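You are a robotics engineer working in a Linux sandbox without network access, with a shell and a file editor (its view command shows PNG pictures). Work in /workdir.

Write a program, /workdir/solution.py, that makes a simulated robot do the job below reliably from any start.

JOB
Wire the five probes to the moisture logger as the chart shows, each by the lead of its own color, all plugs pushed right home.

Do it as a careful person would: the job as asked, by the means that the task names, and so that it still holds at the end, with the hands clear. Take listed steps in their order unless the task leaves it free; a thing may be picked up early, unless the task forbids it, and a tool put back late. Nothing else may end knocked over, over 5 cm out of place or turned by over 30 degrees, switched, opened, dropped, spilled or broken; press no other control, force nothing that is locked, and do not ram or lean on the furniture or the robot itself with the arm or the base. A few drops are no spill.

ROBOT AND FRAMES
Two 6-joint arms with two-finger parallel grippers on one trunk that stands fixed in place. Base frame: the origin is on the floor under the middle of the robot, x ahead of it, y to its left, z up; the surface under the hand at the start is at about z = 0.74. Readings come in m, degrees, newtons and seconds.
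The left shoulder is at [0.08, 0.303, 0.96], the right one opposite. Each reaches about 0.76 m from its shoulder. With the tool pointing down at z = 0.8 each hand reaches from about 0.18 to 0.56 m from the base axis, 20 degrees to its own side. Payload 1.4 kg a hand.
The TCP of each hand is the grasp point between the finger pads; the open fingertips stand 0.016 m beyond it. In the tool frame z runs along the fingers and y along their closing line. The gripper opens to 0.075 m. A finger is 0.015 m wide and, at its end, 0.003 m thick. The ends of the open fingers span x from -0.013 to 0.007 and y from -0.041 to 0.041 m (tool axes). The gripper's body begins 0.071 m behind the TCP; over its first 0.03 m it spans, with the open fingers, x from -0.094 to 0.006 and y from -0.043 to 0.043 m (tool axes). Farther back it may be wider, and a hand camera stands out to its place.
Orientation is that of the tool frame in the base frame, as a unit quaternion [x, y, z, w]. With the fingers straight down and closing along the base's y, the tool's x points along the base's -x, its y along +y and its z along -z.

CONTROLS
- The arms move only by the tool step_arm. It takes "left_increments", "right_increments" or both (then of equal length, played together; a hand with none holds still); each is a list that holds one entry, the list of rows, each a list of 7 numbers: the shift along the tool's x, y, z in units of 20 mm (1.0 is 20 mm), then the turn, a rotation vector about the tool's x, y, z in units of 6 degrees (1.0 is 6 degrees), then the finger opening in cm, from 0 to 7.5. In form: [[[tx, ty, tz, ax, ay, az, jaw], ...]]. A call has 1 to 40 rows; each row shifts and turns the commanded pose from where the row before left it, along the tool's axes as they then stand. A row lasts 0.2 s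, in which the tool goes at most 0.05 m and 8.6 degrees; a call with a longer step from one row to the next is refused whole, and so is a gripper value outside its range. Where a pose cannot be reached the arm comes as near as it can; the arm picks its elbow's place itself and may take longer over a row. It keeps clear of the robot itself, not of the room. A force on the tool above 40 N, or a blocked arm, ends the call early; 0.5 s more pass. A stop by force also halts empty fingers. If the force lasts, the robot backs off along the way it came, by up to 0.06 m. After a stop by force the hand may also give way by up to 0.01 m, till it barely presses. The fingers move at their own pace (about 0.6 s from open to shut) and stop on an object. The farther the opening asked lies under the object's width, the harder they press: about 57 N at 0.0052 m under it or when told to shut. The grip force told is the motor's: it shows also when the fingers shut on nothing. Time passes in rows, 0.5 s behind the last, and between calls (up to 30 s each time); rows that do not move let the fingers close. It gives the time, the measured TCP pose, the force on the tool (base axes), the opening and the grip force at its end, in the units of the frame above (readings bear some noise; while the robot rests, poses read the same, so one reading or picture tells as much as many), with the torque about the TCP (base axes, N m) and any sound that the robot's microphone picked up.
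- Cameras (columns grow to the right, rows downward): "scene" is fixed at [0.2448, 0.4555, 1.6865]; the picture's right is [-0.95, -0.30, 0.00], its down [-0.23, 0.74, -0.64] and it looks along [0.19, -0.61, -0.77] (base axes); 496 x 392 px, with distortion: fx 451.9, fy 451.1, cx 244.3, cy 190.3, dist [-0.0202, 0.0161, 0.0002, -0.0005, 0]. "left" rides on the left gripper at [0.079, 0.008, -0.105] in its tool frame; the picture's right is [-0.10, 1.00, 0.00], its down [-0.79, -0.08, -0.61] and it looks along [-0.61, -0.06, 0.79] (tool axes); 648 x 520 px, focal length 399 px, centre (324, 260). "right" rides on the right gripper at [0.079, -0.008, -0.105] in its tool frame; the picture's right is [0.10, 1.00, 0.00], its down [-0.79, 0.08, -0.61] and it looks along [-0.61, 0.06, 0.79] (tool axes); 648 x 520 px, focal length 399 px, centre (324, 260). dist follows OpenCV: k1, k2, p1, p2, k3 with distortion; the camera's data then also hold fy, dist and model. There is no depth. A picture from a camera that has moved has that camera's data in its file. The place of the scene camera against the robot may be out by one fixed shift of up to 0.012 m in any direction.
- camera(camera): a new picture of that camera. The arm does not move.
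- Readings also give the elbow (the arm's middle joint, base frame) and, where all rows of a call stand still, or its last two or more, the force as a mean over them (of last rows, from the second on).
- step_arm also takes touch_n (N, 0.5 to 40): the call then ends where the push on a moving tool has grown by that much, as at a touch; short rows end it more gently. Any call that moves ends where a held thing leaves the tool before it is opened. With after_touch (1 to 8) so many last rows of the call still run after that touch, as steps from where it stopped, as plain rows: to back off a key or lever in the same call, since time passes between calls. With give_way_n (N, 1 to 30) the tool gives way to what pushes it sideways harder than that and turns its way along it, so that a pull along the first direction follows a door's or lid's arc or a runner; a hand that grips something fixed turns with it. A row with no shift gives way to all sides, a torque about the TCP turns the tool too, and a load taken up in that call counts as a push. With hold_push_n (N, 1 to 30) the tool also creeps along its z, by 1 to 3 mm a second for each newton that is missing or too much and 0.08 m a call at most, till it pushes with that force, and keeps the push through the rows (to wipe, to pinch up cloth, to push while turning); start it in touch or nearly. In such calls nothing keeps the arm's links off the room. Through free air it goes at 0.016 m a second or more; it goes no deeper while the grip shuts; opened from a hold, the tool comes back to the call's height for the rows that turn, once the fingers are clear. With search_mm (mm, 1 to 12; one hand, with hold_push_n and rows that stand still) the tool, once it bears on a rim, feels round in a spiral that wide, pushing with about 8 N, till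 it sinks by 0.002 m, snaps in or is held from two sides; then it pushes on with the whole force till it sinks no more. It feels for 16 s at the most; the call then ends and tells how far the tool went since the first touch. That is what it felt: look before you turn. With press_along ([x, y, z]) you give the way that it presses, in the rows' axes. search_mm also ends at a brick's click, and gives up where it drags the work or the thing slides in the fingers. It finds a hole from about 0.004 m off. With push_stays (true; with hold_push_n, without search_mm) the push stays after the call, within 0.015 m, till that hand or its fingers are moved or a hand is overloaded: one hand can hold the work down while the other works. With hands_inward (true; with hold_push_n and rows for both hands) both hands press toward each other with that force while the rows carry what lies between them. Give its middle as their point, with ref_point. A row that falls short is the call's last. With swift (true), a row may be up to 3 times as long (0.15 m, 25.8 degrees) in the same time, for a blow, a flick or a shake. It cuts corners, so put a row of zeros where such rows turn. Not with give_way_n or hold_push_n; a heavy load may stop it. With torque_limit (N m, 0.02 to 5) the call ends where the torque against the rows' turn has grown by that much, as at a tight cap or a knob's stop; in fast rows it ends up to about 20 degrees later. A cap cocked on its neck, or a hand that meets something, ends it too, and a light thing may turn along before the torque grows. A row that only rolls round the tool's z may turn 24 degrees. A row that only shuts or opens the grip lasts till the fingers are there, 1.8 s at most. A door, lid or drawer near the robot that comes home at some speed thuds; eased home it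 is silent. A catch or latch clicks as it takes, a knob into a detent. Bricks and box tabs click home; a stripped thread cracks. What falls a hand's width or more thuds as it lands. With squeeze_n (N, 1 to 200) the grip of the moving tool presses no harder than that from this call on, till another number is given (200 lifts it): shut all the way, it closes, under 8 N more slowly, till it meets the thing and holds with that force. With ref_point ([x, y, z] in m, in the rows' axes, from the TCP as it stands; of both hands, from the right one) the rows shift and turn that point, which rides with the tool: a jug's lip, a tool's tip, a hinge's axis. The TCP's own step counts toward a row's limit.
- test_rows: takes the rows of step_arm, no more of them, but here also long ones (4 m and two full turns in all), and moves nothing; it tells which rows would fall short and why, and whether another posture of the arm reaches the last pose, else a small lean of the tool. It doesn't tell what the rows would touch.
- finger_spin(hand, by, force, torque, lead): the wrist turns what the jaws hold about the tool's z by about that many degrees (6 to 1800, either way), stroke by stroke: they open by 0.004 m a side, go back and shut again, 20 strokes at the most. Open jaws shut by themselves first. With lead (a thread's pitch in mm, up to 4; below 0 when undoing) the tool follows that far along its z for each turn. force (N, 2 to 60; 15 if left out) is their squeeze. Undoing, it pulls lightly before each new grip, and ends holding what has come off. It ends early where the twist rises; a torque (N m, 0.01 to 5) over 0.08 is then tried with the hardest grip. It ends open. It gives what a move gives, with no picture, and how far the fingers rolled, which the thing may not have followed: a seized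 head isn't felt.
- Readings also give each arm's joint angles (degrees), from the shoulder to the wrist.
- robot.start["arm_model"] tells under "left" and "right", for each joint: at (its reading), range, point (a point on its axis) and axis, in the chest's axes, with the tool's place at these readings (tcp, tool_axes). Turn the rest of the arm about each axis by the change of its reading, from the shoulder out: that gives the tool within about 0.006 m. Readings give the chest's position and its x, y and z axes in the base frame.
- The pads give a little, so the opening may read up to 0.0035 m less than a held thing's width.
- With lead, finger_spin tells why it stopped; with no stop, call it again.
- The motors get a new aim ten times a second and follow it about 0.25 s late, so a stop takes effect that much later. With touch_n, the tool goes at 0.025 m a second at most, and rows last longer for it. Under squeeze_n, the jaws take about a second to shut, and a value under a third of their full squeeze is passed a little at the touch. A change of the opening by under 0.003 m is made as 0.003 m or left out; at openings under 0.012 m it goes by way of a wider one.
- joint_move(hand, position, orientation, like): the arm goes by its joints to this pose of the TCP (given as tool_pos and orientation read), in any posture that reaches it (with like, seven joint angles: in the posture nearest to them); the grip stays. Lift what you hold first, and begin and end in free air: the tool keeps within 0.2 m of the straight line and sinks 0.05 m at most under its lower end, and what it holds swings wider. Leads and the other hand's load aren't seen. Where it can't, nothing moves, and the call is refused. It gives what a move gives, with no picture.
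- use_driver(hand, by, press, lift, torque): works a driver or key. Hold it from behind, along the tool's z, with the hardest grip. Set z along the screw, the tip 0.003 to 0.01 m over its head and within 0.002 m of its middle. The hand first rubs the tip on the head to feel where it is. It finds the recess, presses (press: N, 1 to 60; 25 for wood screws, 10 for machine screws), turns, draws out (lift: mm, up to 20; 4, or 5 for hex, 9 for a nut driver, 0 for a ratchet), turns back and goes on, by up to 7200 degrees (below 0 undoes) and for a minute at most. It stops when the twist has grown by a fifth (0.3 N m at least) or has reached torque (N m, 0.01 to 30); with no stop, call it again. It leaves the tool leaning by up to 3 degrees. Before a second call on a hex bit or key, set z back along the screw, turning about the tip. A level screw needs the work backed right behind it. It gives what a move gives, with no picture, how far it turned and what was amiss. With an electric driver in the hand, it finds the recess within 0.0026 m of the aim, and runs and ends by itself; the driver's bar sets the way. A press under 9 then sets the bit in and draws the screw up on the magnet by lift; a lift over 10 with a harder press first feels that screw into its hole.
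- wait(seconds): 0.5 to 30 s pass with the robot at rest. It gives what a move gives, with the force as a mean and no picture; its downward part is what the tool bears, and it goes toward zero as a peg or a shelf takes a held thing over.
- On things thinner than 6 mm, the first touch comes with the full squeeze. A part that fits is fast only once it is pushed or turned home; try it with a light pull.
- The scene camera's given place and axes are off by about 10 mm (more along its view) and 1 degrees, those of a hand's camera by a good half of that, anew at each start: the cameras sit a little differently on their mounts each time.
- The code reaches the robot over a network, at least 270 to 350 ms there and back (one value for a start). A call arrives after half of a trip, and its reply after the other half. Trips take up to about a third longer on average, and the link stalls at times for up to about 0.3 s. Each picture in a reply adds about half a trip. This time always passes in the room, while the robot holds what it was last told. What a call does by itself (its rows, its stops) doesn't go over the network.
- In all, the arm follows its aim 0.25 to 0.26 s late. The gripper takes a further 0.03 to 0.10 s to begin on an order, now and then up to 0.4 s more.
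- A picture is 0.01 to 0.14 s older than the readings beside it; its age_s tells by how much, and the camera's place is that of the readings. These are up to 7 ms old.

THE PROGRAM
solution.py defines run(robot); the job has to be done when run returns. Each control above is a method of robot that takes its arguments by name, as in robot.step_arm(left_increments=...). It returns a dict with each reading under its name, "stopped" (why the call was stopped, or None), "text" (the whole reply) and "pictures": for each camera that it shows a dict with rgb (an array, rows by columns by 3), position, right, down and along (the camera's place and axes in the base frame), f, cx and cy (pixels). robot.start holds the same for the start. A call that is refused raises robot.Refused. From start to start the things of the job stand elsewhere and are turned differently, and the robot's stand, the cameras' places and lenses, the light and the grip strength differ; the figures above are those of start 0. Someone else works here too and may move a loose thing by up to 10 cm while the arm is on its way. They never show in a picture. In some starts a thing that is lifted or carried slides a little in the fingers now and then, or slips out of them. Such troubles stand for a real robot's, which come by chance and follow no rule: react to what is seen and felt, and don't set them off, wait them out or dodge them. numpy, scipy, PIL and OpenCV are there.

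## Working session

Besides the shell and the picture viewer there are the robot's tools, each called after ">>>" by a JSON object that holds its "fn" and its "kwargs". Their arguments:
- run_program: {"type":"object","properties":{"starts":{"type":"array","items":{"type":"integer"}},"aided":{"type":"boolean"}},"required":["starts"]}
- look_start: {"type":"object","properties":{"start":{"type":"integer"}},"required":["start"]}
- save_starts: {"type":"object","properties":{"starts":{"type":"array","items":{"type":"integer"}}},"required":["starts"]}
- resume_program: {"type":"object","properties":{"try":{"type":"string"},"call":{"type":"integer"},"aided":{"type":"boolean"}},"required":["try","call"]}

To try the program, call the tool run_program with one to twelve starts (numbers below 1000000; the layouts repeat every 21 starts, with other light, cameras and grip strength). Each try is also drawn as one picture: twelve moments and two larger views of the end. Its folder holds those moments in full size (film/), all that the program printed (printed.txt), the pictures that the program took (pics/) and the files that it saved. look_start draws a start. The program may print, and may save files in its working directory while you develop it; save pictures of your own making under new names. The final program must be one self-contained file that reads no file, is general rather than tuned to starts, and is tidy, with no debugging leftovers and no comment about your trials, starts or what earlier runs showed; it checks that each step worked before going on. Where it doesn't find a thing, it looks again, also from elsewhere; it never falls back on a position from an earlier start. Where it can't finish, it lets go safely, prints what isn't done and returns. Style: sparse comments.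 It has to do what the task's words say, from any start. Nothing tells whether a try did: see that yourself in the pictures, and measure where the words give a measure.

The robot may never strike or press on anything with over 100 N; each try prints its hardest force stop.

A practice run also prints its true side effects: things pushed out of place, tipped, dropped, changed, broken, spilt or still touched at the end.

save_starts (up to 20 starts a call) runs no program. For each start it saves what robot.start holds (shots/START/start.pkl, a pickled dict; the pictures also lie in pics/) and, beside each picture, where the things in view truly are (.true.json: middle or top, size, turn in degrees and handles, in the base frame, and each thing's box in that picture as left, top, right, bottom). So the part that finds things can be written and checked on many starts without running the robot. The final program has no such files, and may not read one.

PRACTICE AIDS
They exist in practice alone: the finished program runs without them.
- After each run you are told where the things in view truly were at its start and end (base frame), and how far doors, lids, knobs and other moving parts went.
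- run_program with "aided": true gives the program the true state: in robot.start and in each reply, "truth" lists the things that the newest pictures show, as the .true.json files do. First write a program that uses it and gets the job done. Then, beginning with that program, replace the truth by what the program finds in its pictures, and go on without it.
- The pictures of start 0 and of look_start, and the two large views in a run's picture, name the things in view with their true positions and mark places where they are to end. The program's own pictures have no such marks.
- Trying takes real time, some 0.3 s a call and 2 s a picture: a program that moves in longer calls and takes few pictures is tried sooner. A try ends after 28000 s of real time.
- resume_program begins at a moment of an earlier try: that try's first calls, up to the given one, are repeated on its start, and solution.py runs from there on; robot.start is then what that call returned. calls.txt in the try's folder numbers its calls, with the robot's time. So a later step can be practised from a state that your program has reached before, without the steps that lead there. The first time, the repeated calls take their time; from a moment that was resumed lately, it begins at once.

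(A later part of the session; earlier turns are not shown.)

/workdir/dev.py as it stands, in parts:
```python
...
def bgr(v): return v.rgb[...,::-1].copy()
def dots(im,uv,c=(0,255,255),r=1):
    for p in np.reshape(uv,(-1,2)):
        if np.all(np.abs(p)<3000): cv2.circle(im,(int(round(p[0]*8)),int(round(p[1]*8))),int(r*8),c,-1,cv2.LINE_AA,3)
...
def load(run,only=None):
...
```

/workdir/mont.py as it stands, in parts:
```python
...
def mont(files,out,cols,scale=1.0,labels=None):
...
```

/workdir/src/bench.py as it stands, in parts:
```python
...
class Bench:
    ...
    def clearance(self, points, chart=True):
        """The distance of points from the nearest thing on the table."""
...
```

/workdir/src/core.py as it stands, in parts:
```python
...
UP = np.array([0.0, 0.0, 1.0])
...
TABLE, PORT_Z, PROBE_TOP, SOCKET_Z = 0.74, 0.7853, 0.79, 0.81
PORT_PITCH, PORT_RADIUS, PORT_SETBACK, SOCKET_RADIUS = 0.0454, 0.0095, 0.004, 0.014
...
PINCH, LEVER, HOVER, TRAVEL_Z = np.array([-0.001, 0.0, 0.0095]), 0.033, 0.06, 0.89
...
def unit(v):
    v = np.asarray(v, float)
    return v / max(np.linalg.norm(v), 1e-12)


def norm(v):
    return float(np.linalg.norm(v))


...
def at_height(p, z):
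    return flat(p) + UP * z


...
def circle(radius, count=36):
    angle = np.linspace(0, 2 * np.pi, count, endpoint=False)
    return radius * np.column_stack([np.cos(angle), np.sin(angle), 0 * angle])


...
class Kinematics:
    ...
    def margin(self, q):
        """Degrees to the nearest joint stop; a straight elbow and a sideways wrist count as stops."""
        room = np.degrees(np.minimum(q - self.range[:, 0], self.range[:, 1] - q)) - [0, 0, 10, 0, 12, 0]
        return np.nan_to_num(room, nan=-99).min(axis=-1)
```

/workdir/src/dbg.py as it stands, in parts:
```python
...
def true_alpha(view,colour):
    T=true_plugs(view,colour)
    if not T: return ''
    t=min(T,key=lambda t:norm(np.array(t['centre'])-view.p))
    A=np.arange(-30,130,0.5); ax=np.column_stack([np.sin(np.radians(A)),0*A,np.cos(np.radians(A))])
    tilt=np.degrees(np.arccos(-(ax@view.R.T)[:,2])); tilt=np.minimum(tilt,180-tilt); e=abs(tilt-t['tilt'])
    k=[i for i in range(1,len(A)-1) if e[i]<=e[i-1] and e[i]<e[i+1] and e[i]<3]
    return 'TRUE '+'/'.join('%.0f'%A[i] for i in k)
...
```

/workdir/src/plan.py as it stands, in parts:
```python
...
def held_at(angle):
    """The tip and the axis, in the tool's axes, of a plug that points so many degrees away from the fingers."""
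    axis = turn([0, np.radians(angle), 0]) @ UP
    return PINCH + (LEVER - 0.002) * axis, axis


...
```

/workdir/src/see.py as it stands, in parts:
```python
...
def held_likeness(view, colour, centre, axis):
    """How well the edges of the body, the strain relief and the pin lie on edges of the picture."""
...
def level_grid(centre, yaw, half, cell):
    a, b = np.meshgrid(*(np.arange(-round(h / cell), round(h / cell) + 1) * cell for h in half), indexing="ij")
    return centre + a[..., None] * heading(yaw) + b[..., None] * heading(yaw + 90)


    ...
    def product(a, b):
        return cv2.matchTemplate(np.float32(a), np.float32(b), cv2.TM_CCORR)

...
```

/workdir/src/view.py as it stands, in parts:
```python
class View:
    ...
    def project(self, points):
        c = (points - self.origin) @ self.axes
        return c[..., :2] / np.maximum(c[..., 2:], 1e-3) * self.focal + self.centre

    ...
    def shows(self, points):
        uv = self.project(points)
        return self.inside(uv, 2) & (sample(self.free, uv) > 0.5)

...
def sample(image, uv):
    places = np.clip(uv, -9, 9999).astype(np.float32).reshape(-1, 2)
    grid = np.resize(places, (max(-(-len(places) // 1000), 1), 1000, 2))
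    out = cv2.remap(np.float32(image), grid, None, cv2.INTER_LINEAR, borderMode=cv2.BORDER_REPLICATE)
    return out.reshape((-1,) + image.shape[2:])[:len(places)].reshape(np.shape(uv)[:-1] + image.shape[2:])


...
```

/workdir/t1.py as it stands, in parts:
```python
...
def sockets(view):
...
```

```bash
cd /workdir && sed -n '/grasp left 0.002/,/laid 79/p' runs/018_start15/log.txt | cut -c1-130 | tail -22; ls runs/018_start15/pics/*.png | sed -n '24,34p' | xargs -n1 basename | tr '\n' ' '; cat mont.py; ls runs/018_start15/film
```

```text
  off [0.8 1.4 3.2]
#64 left t 189.5 p [307.5 517.9 752.5] lag [ 5.2  6.7 -9.9] F [-6.1 -5.   6.7] open 22.2 0.1 
#65 left t 190.7 p [307.  518.1 753.6] lag [ 1.4  0.9 -0.5] F [-3.1 -1.   2.2] open 22.1 0.0 
#66 left t 193.4 p [306.8 518.2 753.6] lag [ 1.6  0.8 -0.6] F [-1.5 -1.1  1.2] open 2.9 21.5 
#67 left t 194.8 p [306.8 518.2 753.6] lag [ 1.6  0.8 -0.6] F [-0.7 -0.6  1. ] open 2.9 21.6 
#68 left t 197.1 p [306.7 518.2 814.9] lag [ 6.4  5.4 11.5] F [ 0.6  1.  -4.2] open 2.9 21.7 
  holds True 0.0029
#69 left t 202.1 p [ 308.   519.3 1170.3] lag [0.1 0.7 2. ] F [-3.  -5.4 -7.6] open 2.9 21.9 
#70 left t 209.2 p [ 381.3   64.1 1172.2] lag [ 5.5 -4.9  1.8] F [-3.2  3.2 -4.6] open 2.9 21.3 
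#71 pic left p [ 381.1   64.1 1171.5]
  hanging [ 381.3   64.1 1172.2] TRUE [413.  64. 903.]4 [ 454.   58. 1002.]8
#72 left t 216.2 p [ 383.2 -115.4  879.8] lag [ -4.3  -2.5 -14.4] F [ 1.2 -0.3  3. ] open 2.9 21.9 
#73 pic left p [ 383.  -115.6  879.5]
  laid 73 aim [ 381.1   65.4 1156.4] [448.2 -11.  746.5] TRUE [427.  85. 750.]69 [464. -10. 751.]69
#74 left t 224.2 p [ 383.2   67.1 1156.2] lag [-9.2 -1.9 12.5] F [-1.5  1.7 -5.7] open 2.9 21.5 
#75 left t 230.6 p [ 407.5 -114.6  872.9] lag [-3.6 -3.6 -7.4] F [ 3.1 -1.   1.4] open 2.9 21.5 
#76 pic left p [ 407.5 -114.8  872.4]
  laid 76 aim [ 406.1   65.4 1156.4] TRUE [455.  84. 747.]90 [564. -67. 750.]69
#77 left t 238.1 p [ 408.6   66.1 1155.8] lag [-9.6 -1.2 12.7] F [ 0.3  0.5 -4.6] open 2.9 22.1 
#78 left t 242.1 p [ 479.4    4.6 1015.1] lag [-36.6  21.1 -18.3] F [-9.7  6.3 -7.8] open 2.9 21.7 
#79 pic left p [ 479.4    4.7 1012.1]
  laid 79 aim [ 431.1   65.4 1156.4] TRUE [487.  55. 757.]52 [546.   4. 810.]13
063_left.png 066_left.png 068_left.png 071_left.png 073_left.png 076_left.png 078_left.png 081_left.png 093_left.png 095_left.png 099_left.png import sys,cv2,numpy as np
def mont(files,out,cols,scale=1.0,labels=None):
    ims=[cv2.imread(f) if isinstance(f,str) else f for f in files]
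    ims=[cv2.resize(i,None,fx=scale,fy=scale,interpolation=cv2.INTER_CUBIC if scale>1 else cv2.INTER_AREA) for i in ims]
    h=max(i.shape[0] for i in ims);w=max(i.shape[1] for i in ims)
    rows=(len(ims)+cols-1)//cols
    M=np.zeros((rows*h,cols*w,3),np.uint8)
    for k,i in enumerate(ims):
        M[k//cols*h:k//cols*h+i.shape[0],k%cols*w:k%cols*w+i.shape[1]]=i
        if labels is not None: cv2.putText(M,str(labels[k]),(k%cols*w+3,k//cols*h+16),0,0.55,(255,0,255),2)
    cv2.imwrite(out,M)
00_0s.png
01_29s.png
02_66s.png
03_84s.png
04_121s.png
05_173s.png
06_224s.png
07_289s.png
08_362s.png
09_435s.png
10_545s.png
11_662s.png
```

```bash
cd /workdir && python3 -c "
from mont import mont
r='runs/018_start15/'
mont([r+'film/06_224s.png',r+'film/07_289s.png',r+'pics/073_left.png',r+'pics/076_left.png',r+'pics/078_left.png',r+'pics/081_left.png'],'v/a.png',3,0.8)"
```

```text
(no output)
```

View /workdir/v/a.png

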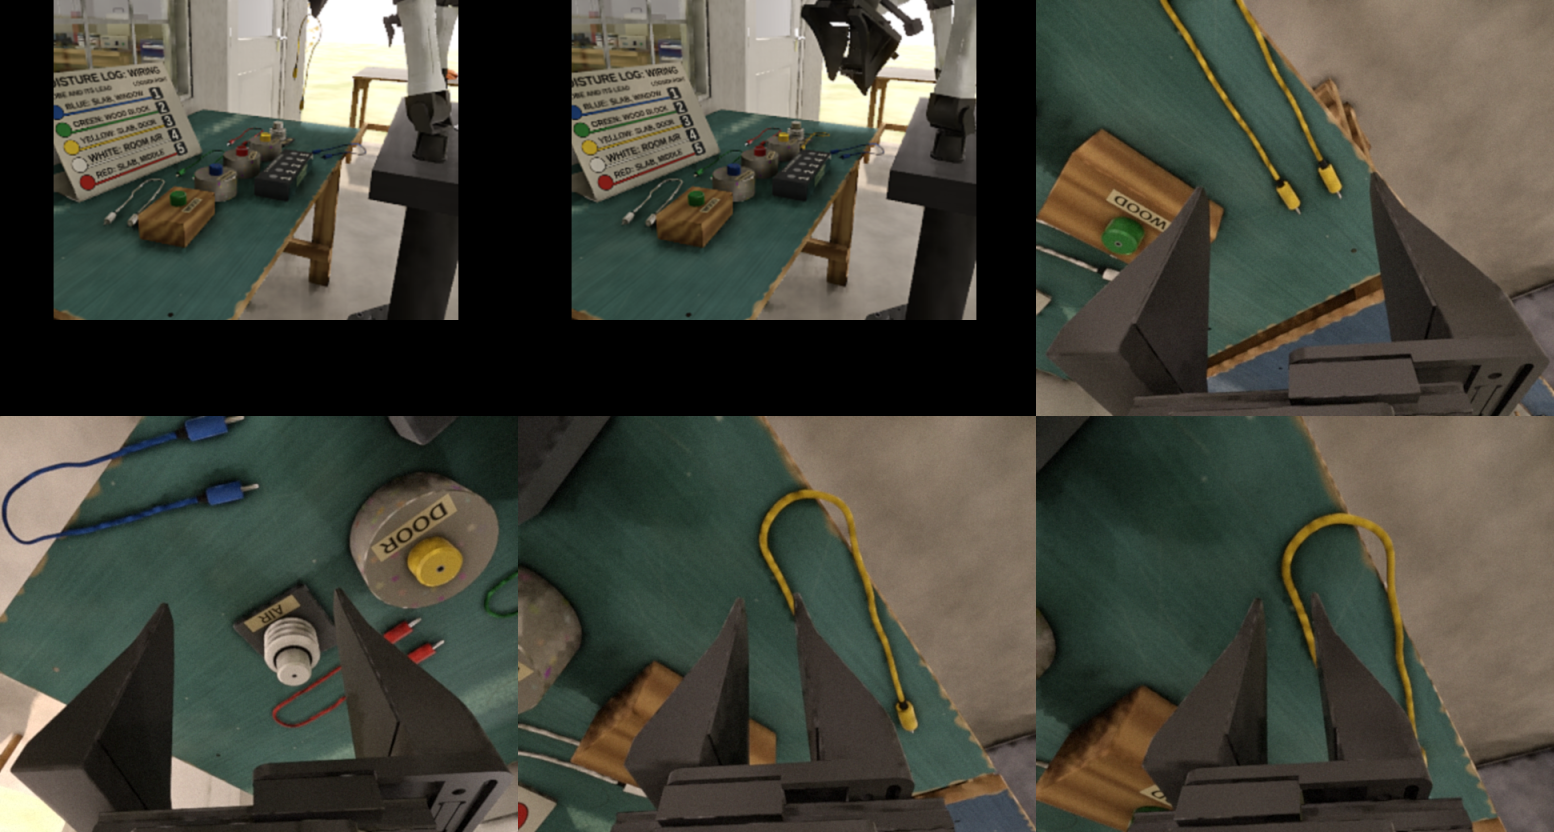

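```bash
cd /workdir && cat > sv.py <<'E'
from dev import *
run=sys.argv[1]; ns=[int(a) for a in sys.argv[2].split(',')]; scale=float(sys.argv[3]) if len(sys.argv)>3 else 0.75
job,V=load(run,set(ns)); mont([bgr(v) for v in V],'v/a.png',3 if scale<0.9 else 2,scale,[v.n for v in V])
E
python3 sv.py 018_start15 71,73,76,79,84,86
```

```text
(no output)
```

View /workdir/v/a.png

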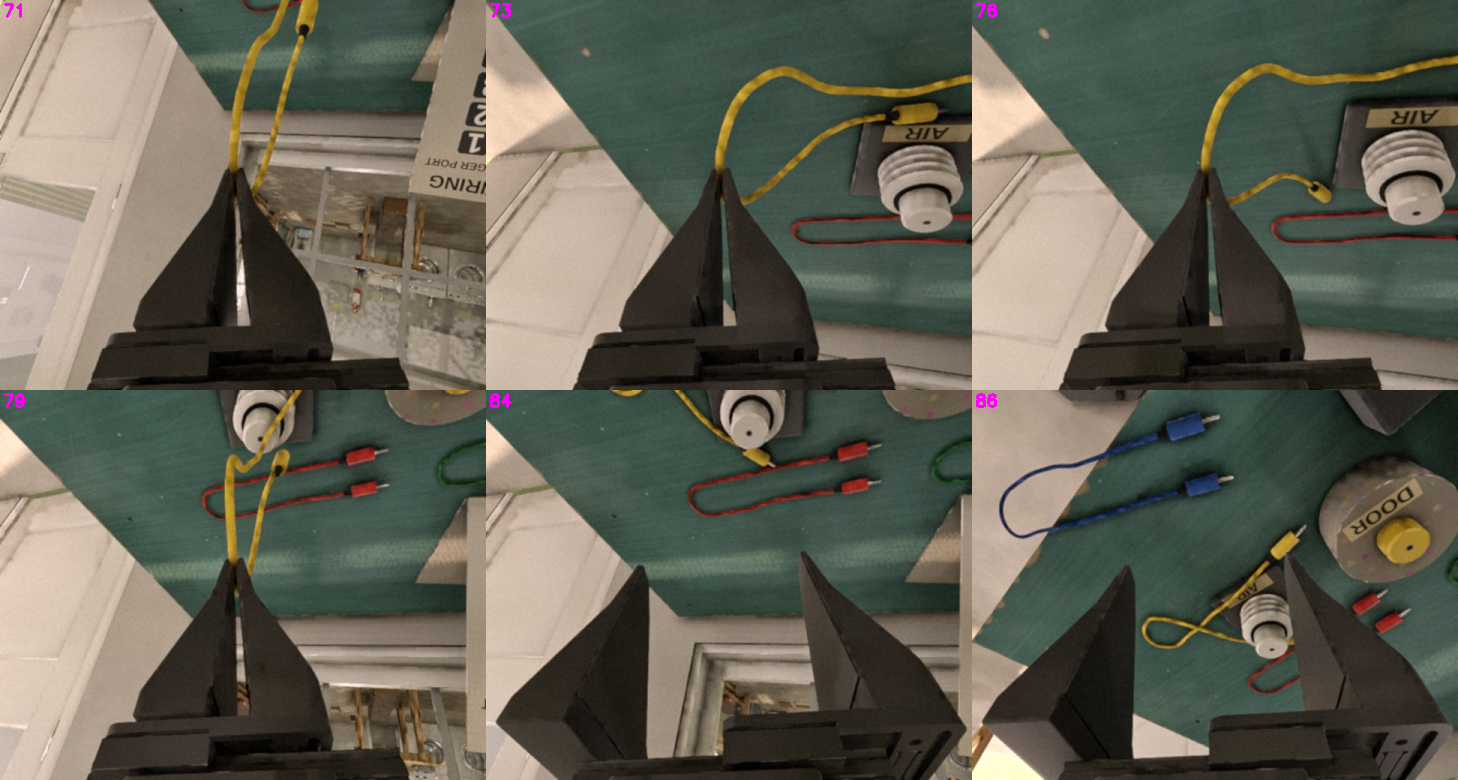

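```bash
cd /workdir && cat > t16.py <<'E'
from dev import *
job,V=load('018_start15',{71,73,76,79,84})
a=job.arms[0]
print(np.degrees(a.kin.range).T)
for v in V: print(v.n,np.degrees(v.q),a.kin.margin(v.q),v.R[:,2],v.R[:,0])
print(np.degrees(np.angle(a.kin.links)),abs(a.kin.links),np.degrees(a.kin.at))
E
python3 t16.py; sed -n 76,84p runs/018_start15/calls.txt
```

```text
[[-148.  -88.    2.  -88.    2. -118.]
 [ 173.  118.  175.   88.  178.  118.]]
71 [33.7 13.5 48.2 73.7 88.2 23.8] 14.316960525607007 [ 0.5 -0.4 -0.8] [-0.8  0.  -0.6]
73 [49.  51.4 52.5 52.5 87.4 38.6] 35.46339408580006 [ 0.2 -0.3 -0.9] [-1.   0.1 -0.2]
76 [47.  60.  37.7 59.9 86.8 36.5] 25.7184459721785 [ 0.2 -0.2 -1. ] [-1.   0.1 -0.2]
79 [33.4 49.5 25.4 74.8 88.6 22.7] 13.172281091883686 [ 0.3 -0.2 -0.9] [-0.9  0.1 -0.4]
84 [33.2 51.6 27.5 73.5 88.6 22.8] 14.547027949405761 [ 0.3 -0.2 -0.9] [-0.9  0.1 -0.3]
[-86.2  -7.7  90.4] [0.3 0.3 0.1] [-58.1   3.8  92.2  84.3  90.3 -57.7]
76 231.0 s camera
77 238.1 s step_arm
78 242.1 s step_arm
79 242.5 s camera
80 244.0 s step_arm
81 245.4 s step_arm
82 247.4 s step_arm
83 248.5 s joint_move
84 248.9 s camera
```

```bash
cd /workdir && python3 sv.py 018_start3 78,86,90,92,96,104; sed -n '/wall \[551/,/FAILED/p' runs/018_start3/log.txt | cut -c1-130
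```

```text
wall [551.  110.2 773. ] [-98.3 -18.2]
#87 left t 242.8 p [592.  116.3 843.5] lag [ -3.8   2.1 -10.5] F [1.7 0.3 2.3] open 12.2 6.9 
#88 left t 244.2 p [581.7 119.5 789.9] lag [-0.  -1.1 -6.6] F [1.1 0.1 1.3] open 12.2 7.2 
#89 left t 247.5 p [551.4 105.7 813.6] lag [-1.9  3.9 -7. ] F [-9.4  4.3  1.4] open 12.2 7.4 
  stage 0.6
#90 pic left p [550.3 106.2 813.7]
  held 90 yellow alpha 62.0 [2.7 0.5] filled 1.78 score 4.2 TRUE 102
#91 left t 250.2 p [544.9 104.8 816.4] lag [-0.7  3.8 -6.8] F [-10.3   4.5  -0.2] open 12.2 7.7 
  stage 0.8
#92 pic left p [544.6 105.4 817.1]
  held 92 yellow alpha 24.5 [ 2.7 -0.4] filled 2.0 score 5.3 TRUE 102
#93 left t 252.1 p [567.8 106.7 821.1] lag [-2.8  3.3 -8.7] F [-11.2   5.2   1. ] open 12.2 7.0 
#94 left t 253.8 p [586.  110.5 868.9] lag [-1.5  3.4 -6.7] F [-11.6   4.1  -1.9] open 12.2 7.4 
#95 left t 255.1 p [585.6 111.  868.6] lag [-1.1  2.9 -6.4] F [-12.3   4.9  -0.9] open 11.4 58.9 
#96 pic left p [585.5 111.3 869. ]
  held 96 yellow alpha 62.0 [2.7 0.1] filled 2.0 score 5.7 TRUE 102
FAILED yellow port
```

View /workdir/v/a.png

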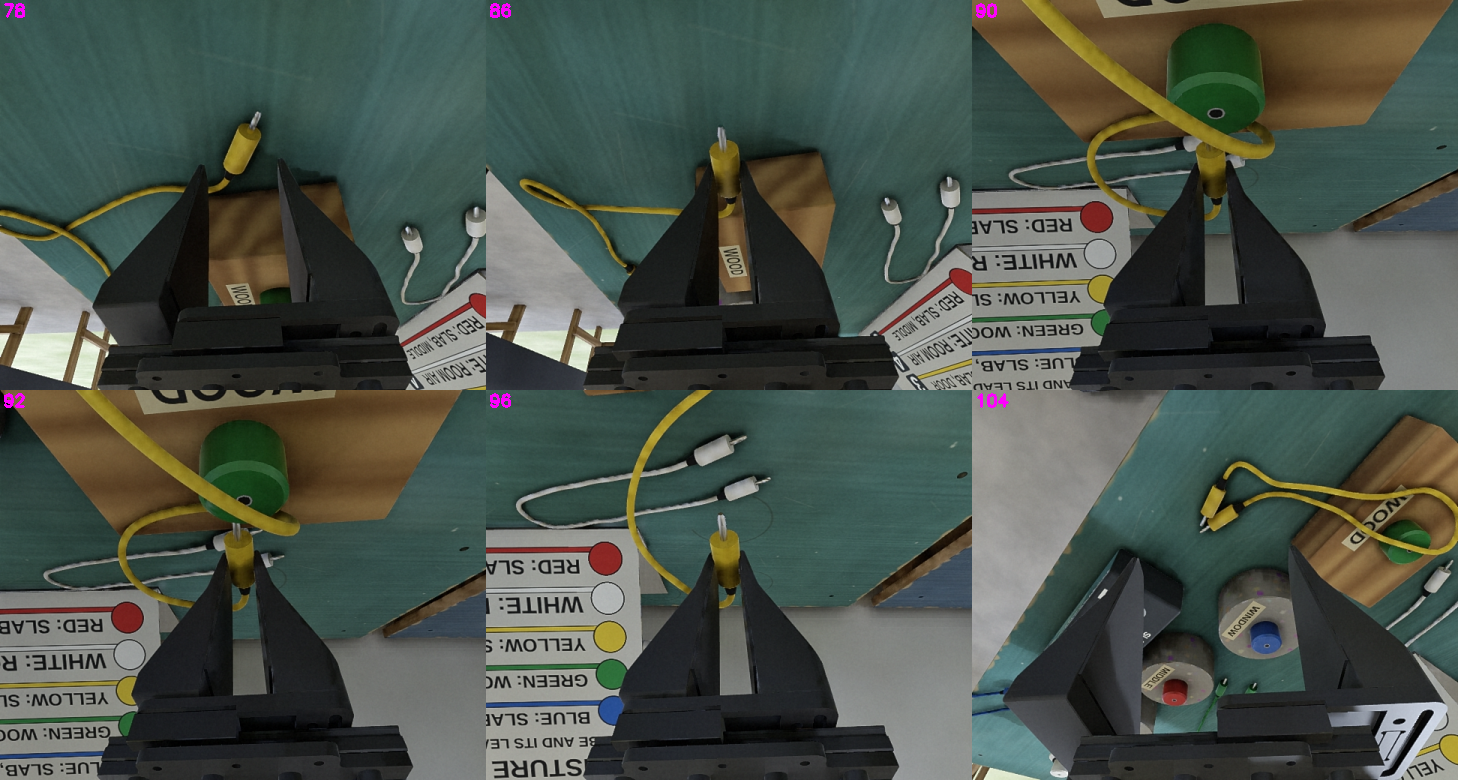

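```bash
cd /workdir && cat > t17.py <<'E'
from dev import *
ims=[]
for run in ('018_start3','018_start15','018_start0'):
    job,V=load(run); b=job.bench
    for c in ('green','blue','white'):
        s=b.sockets[c]
        v=max((v for v in V if v.shows(s+circle(0.06,8)).all() and v.held is None),key=lambda v:unit(v.origin-s)[2]-norm(v.origin-s)*0.3,default=None)
        if v is None: continue
        G=level_grid(at_height(s,PROBE_TOP),180,(0.09,0.09),0.0005)
        im=sample(bgr(v),v.project(G)).astype(np.uint8)[:,::1].copy()
        m=abs(b.clearance(G-0.01*UP,False))<0.0004; im[m]=(255,0,255)
        cv2.putText(im,f'{run[4:]} {v.n} {np.degrees(np.arccos(unit(v.origin-s)[2])):.0f}',(5,15),0,0.5,(255,255,255))
        ims.append(im)
mont(ims,'v/a.png',3,1.0)
E
python3 t17.py
```

```text
(no output)
```

View /workdir/v/a.png

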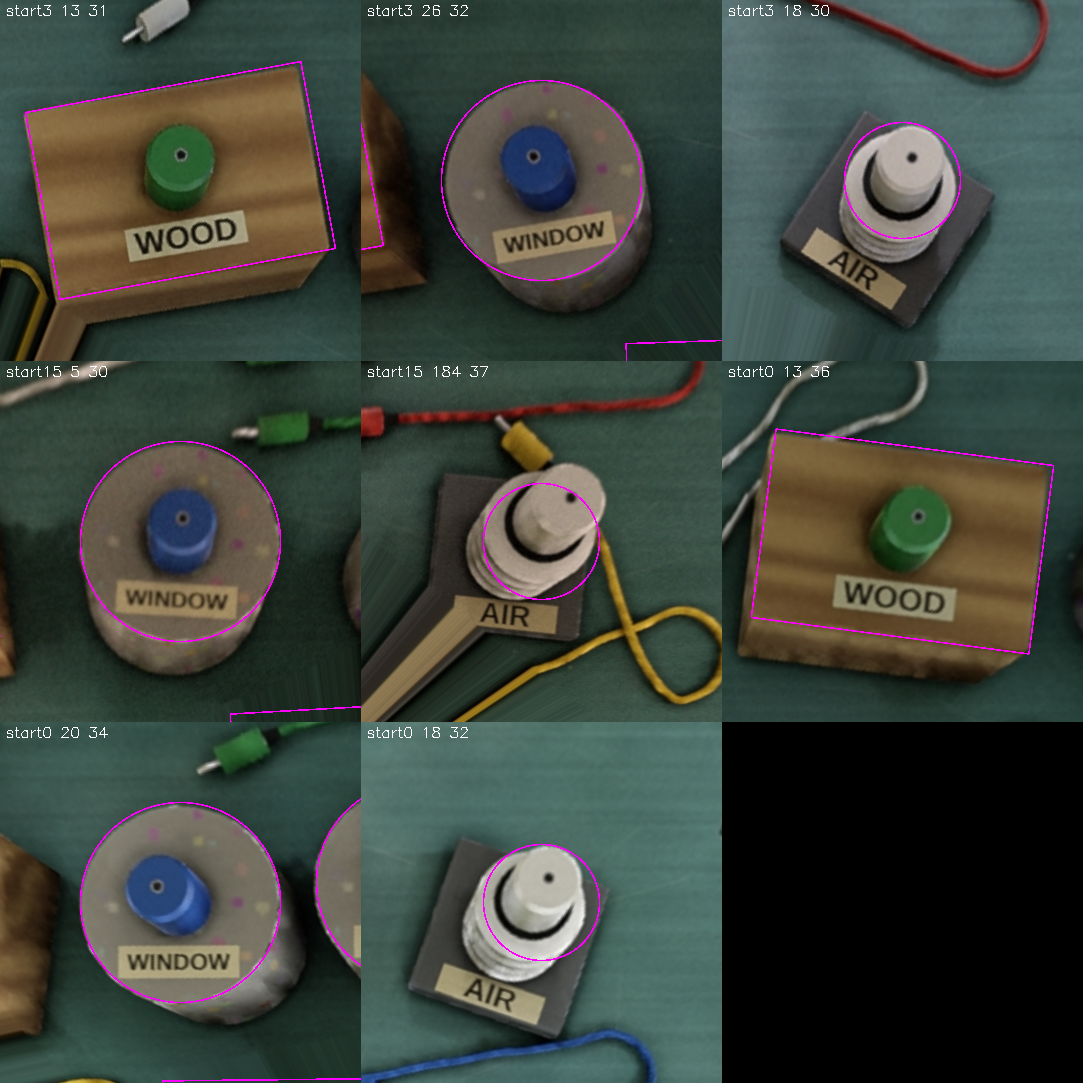

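```bash
cd /workdir && cat > t18.py <<'E'
from dev import *
job,V=load('018_start3',{90,92}); b=job.bench; ims=[]
for v in V:
    s=b.sockets['green']; G=level_grid(at_height(s,PROBE_TOP),180,(0.09,0.09),0.0005); m=abs(b.clearance(G-0.01*UP,False))<0.0003
    im=bgr(v); dots(im,v.project(G[m]),(255,0,255),0.6); dots(im,v.project(s+circle(SOCKET_RADIUS)),(255,0,255),1); ims.append(im)
    pl=held_at(102); print(v.n,'pinch',(v.p+v.R@PINCH)*1000,'tip',(v.p+v.R@pl[0])*1000,'cam',v.origin*1000,v.R[:,2]*100,np.degrees(v.q))
    print([ (t['name'],t['centre']) for t in v.truth if 'yellow' in t['name'] or 'wood' in t['name']])
mont(ims,'v/a.png',2,1.0)
E
python3 t18.py
```

```text
90 pinch [556.1 107.3 806.2] tip [527.5 101.7 795.5] cam [418.8  93.2 868.8] [ 52.3   9.3 -84.7] [ 25.3  47.3  77.6  26.8 107.1  28.2]
[('yellow probe lead', [0.511, 0.061, 0.798]), ('yellow probe plug', [0.379, -0.018, 0.747]), ('yellow probe plug', [0.55, 0.099, 0.807])]
92 pinch [549.9 106.3 809.2] tip [520.6 100.7 800.6] cam [417.1  93.3 881.1] [ 46.6   8.1 -88.1] [ 24.9  48.5  73.4  33.2 104.8  28.8]
[('yellow probe lead', [0.509, 0.061, 0.798]), ('yellow probe plug', [0.378, -0.018, 0.747]), ('yellow probe plug', [0.543, 0.098, 0.81])]
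```

View /workdir/v/a.png

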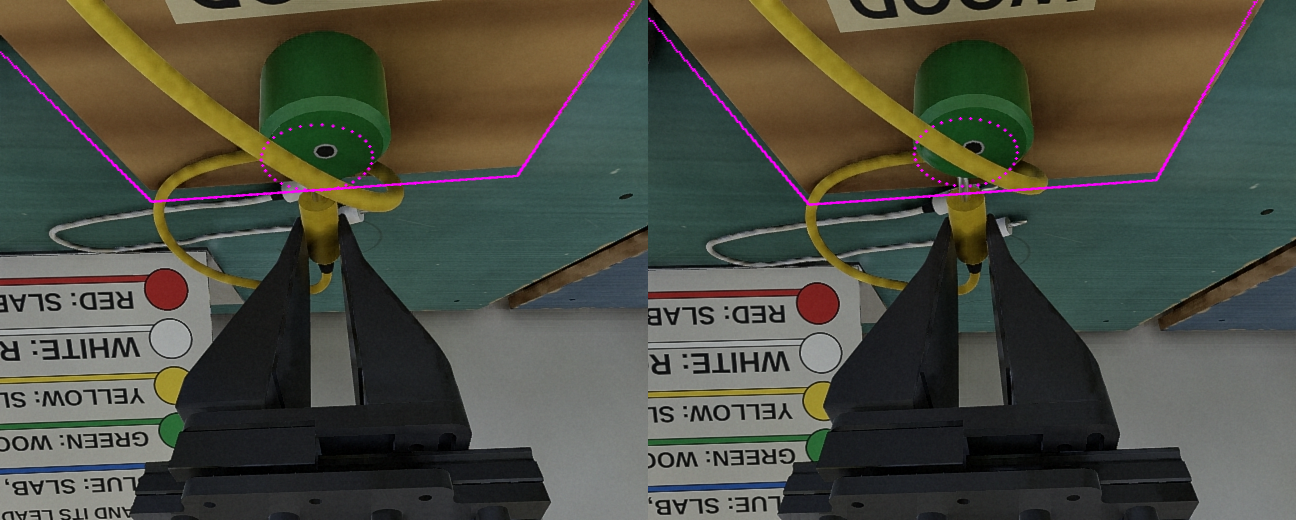

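```bash
cd /workdir && cat > t19.py <<'E'
from dev import *
for run,ns in (('018_start3',{86,90,92,96}),('018_start0',{65,69,71,73,75}),('018_start15',{216,220,222}),('018_start16',{63,67,69,202,206,208})):
    job,V=load(run,ns)
    for v in V:
        A=np.arange(-10,115,2); S=np.arange(-0.004,0.009,0.0004); Y=np.arange(-0.0012,0.00121,0.0004)
        x=np.array(list(itertools.product(np.radians(A),S,Y))); axis=np.column_stack([np.sin(x[:,0]),0*x[:,0],np.cos(x[:,0])]); c=PINCH+x[:,1:2]*axis+x[:,2:]*[0,1,0]
        sc=held_likeness(v,'yellow',v.p+c@v.R.T,axis@v.R.T).reshape(len(A),-1).max(axis=1)
        print(run,v.n,true_alpha(v,'yellow'),'best',A[sc.argmax()],sc.max().round(1),sc[::5])
E
python3 t19.py
```

```text
018_start3 86 TRUE 105 best 40 5.5 [2.1 2.9 3.1 4.1 3.9 5.5 5.3 5.3 5.1 4.1 3.8 3.6 4.1]
018_start3 90 TRUE 102 best 78 4.8 [2.6 2.7 2.5 2.6 3.  3.5 3.7 4.2 4.6 4.7 4.2 4.1 4.6]
018_start3 92 TRUE 102 best 70 6.1 [2.4 3.7 4.6 4.9 4.2 5.4 5.3 5.6 6.1 5.3 5.4 4.4 4.9]
018_start3 96 TRUE 102 best 68 5.9 [2.7 3.  4.3 4.5 4.5 5.5 5.4 5.5 5.8 4.9 5.5 4.7 4.9]
018_start0 65 TRUE 75 best 70 8.1 [1.6 2.6 3.9 5.2 6.2 7.1 7.5 7.8 8.1 7.2 5.9 4.7 2.8]
018_start0 69 TRUE -20/54 best 56 9.3 [2.1 3.2 6.  7.  7.1 8.5 9.2 9.  6.8 5.3 5.9 4.8 2.9]
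018_start0 71 TRUE -13/45 best 50 9.4 [2.3 3.4 6.1 7.  7.1 9.1 9.4 8.7 7.2 5.3 5.6 4.4 3.6]
018_start0 73 TRUE -4/36 best 40 9.3 [2.2 3.4 6.2 6.9 8.3 9.3 8.4 7.6 7.1 6.5 5.5 4.5 4.1]
018_start0 75 TRUE 1/29 best 28 9.5 [2.5 3.8 6.7 6.8 9.5 7.5 7.  7.5 7.2 6.1 4.8 4.4 3.8]
018_start15 216 TRUE 90 best 74 5.7 [2.3 2.7 3.8 3.7 4.1 3.7 4.6 4.4 5.2 4.9 4.8 4.1 2.8]
018_start15 220 TRUE -26/72 best 62 8.6 [2.  3.3 3.2 4.3 5.3 6.  7.5 8.4 7.3 6.2 5.  3.5 2.5]
018_start15 222 TRUE 7/29 best 38 8.9 [1.1 3.  5.  6.5 6.3 8.8 7.9 6.6 5.6 4.2 3.3 2.9 2.4]
018_start16 63 TRUE 75 best 56 7.3 [2.5 3.8 3.9 4.5 5.3 6.5 7.1 7.3 6.9 6.2 5.4 5.4 3.5]
018_start16 67 TRUE -7/39 best 50 7.8 [3.  4.3 4.9 6.4 6.1 7.3 7.8 7.6 6.7 4.6 4.3 3.7 3.6]
018_start16 69 TRUE 0/30 best 40 9.6 [3.5 4.6 5.4 7.3 6.9 9.6 8.6 7.1 7.  5.2 4.3 3.8 4. ]
018_start16 202 TRUE 72/78 best 56 7.9 [2.2 2.7 3.6 5.  5.8 6.7 7.3 7.6 7.4 5.9 5.7 3.8 2.5]
018_start16 206 TRUE -24/56 best 48 9.6 [1.7 2.8 5.1 5.8 6.6 8.2 9.3 8.  6.2 5.9 4.9 4.1 2.5]
018_start16 208 TRUE -18/48 best 48 9.7 [2.1 2.7 5.1 6.4 7.5 9.2 9.6 8.2 6.5 5.5 4.9 4.  3. ]
```

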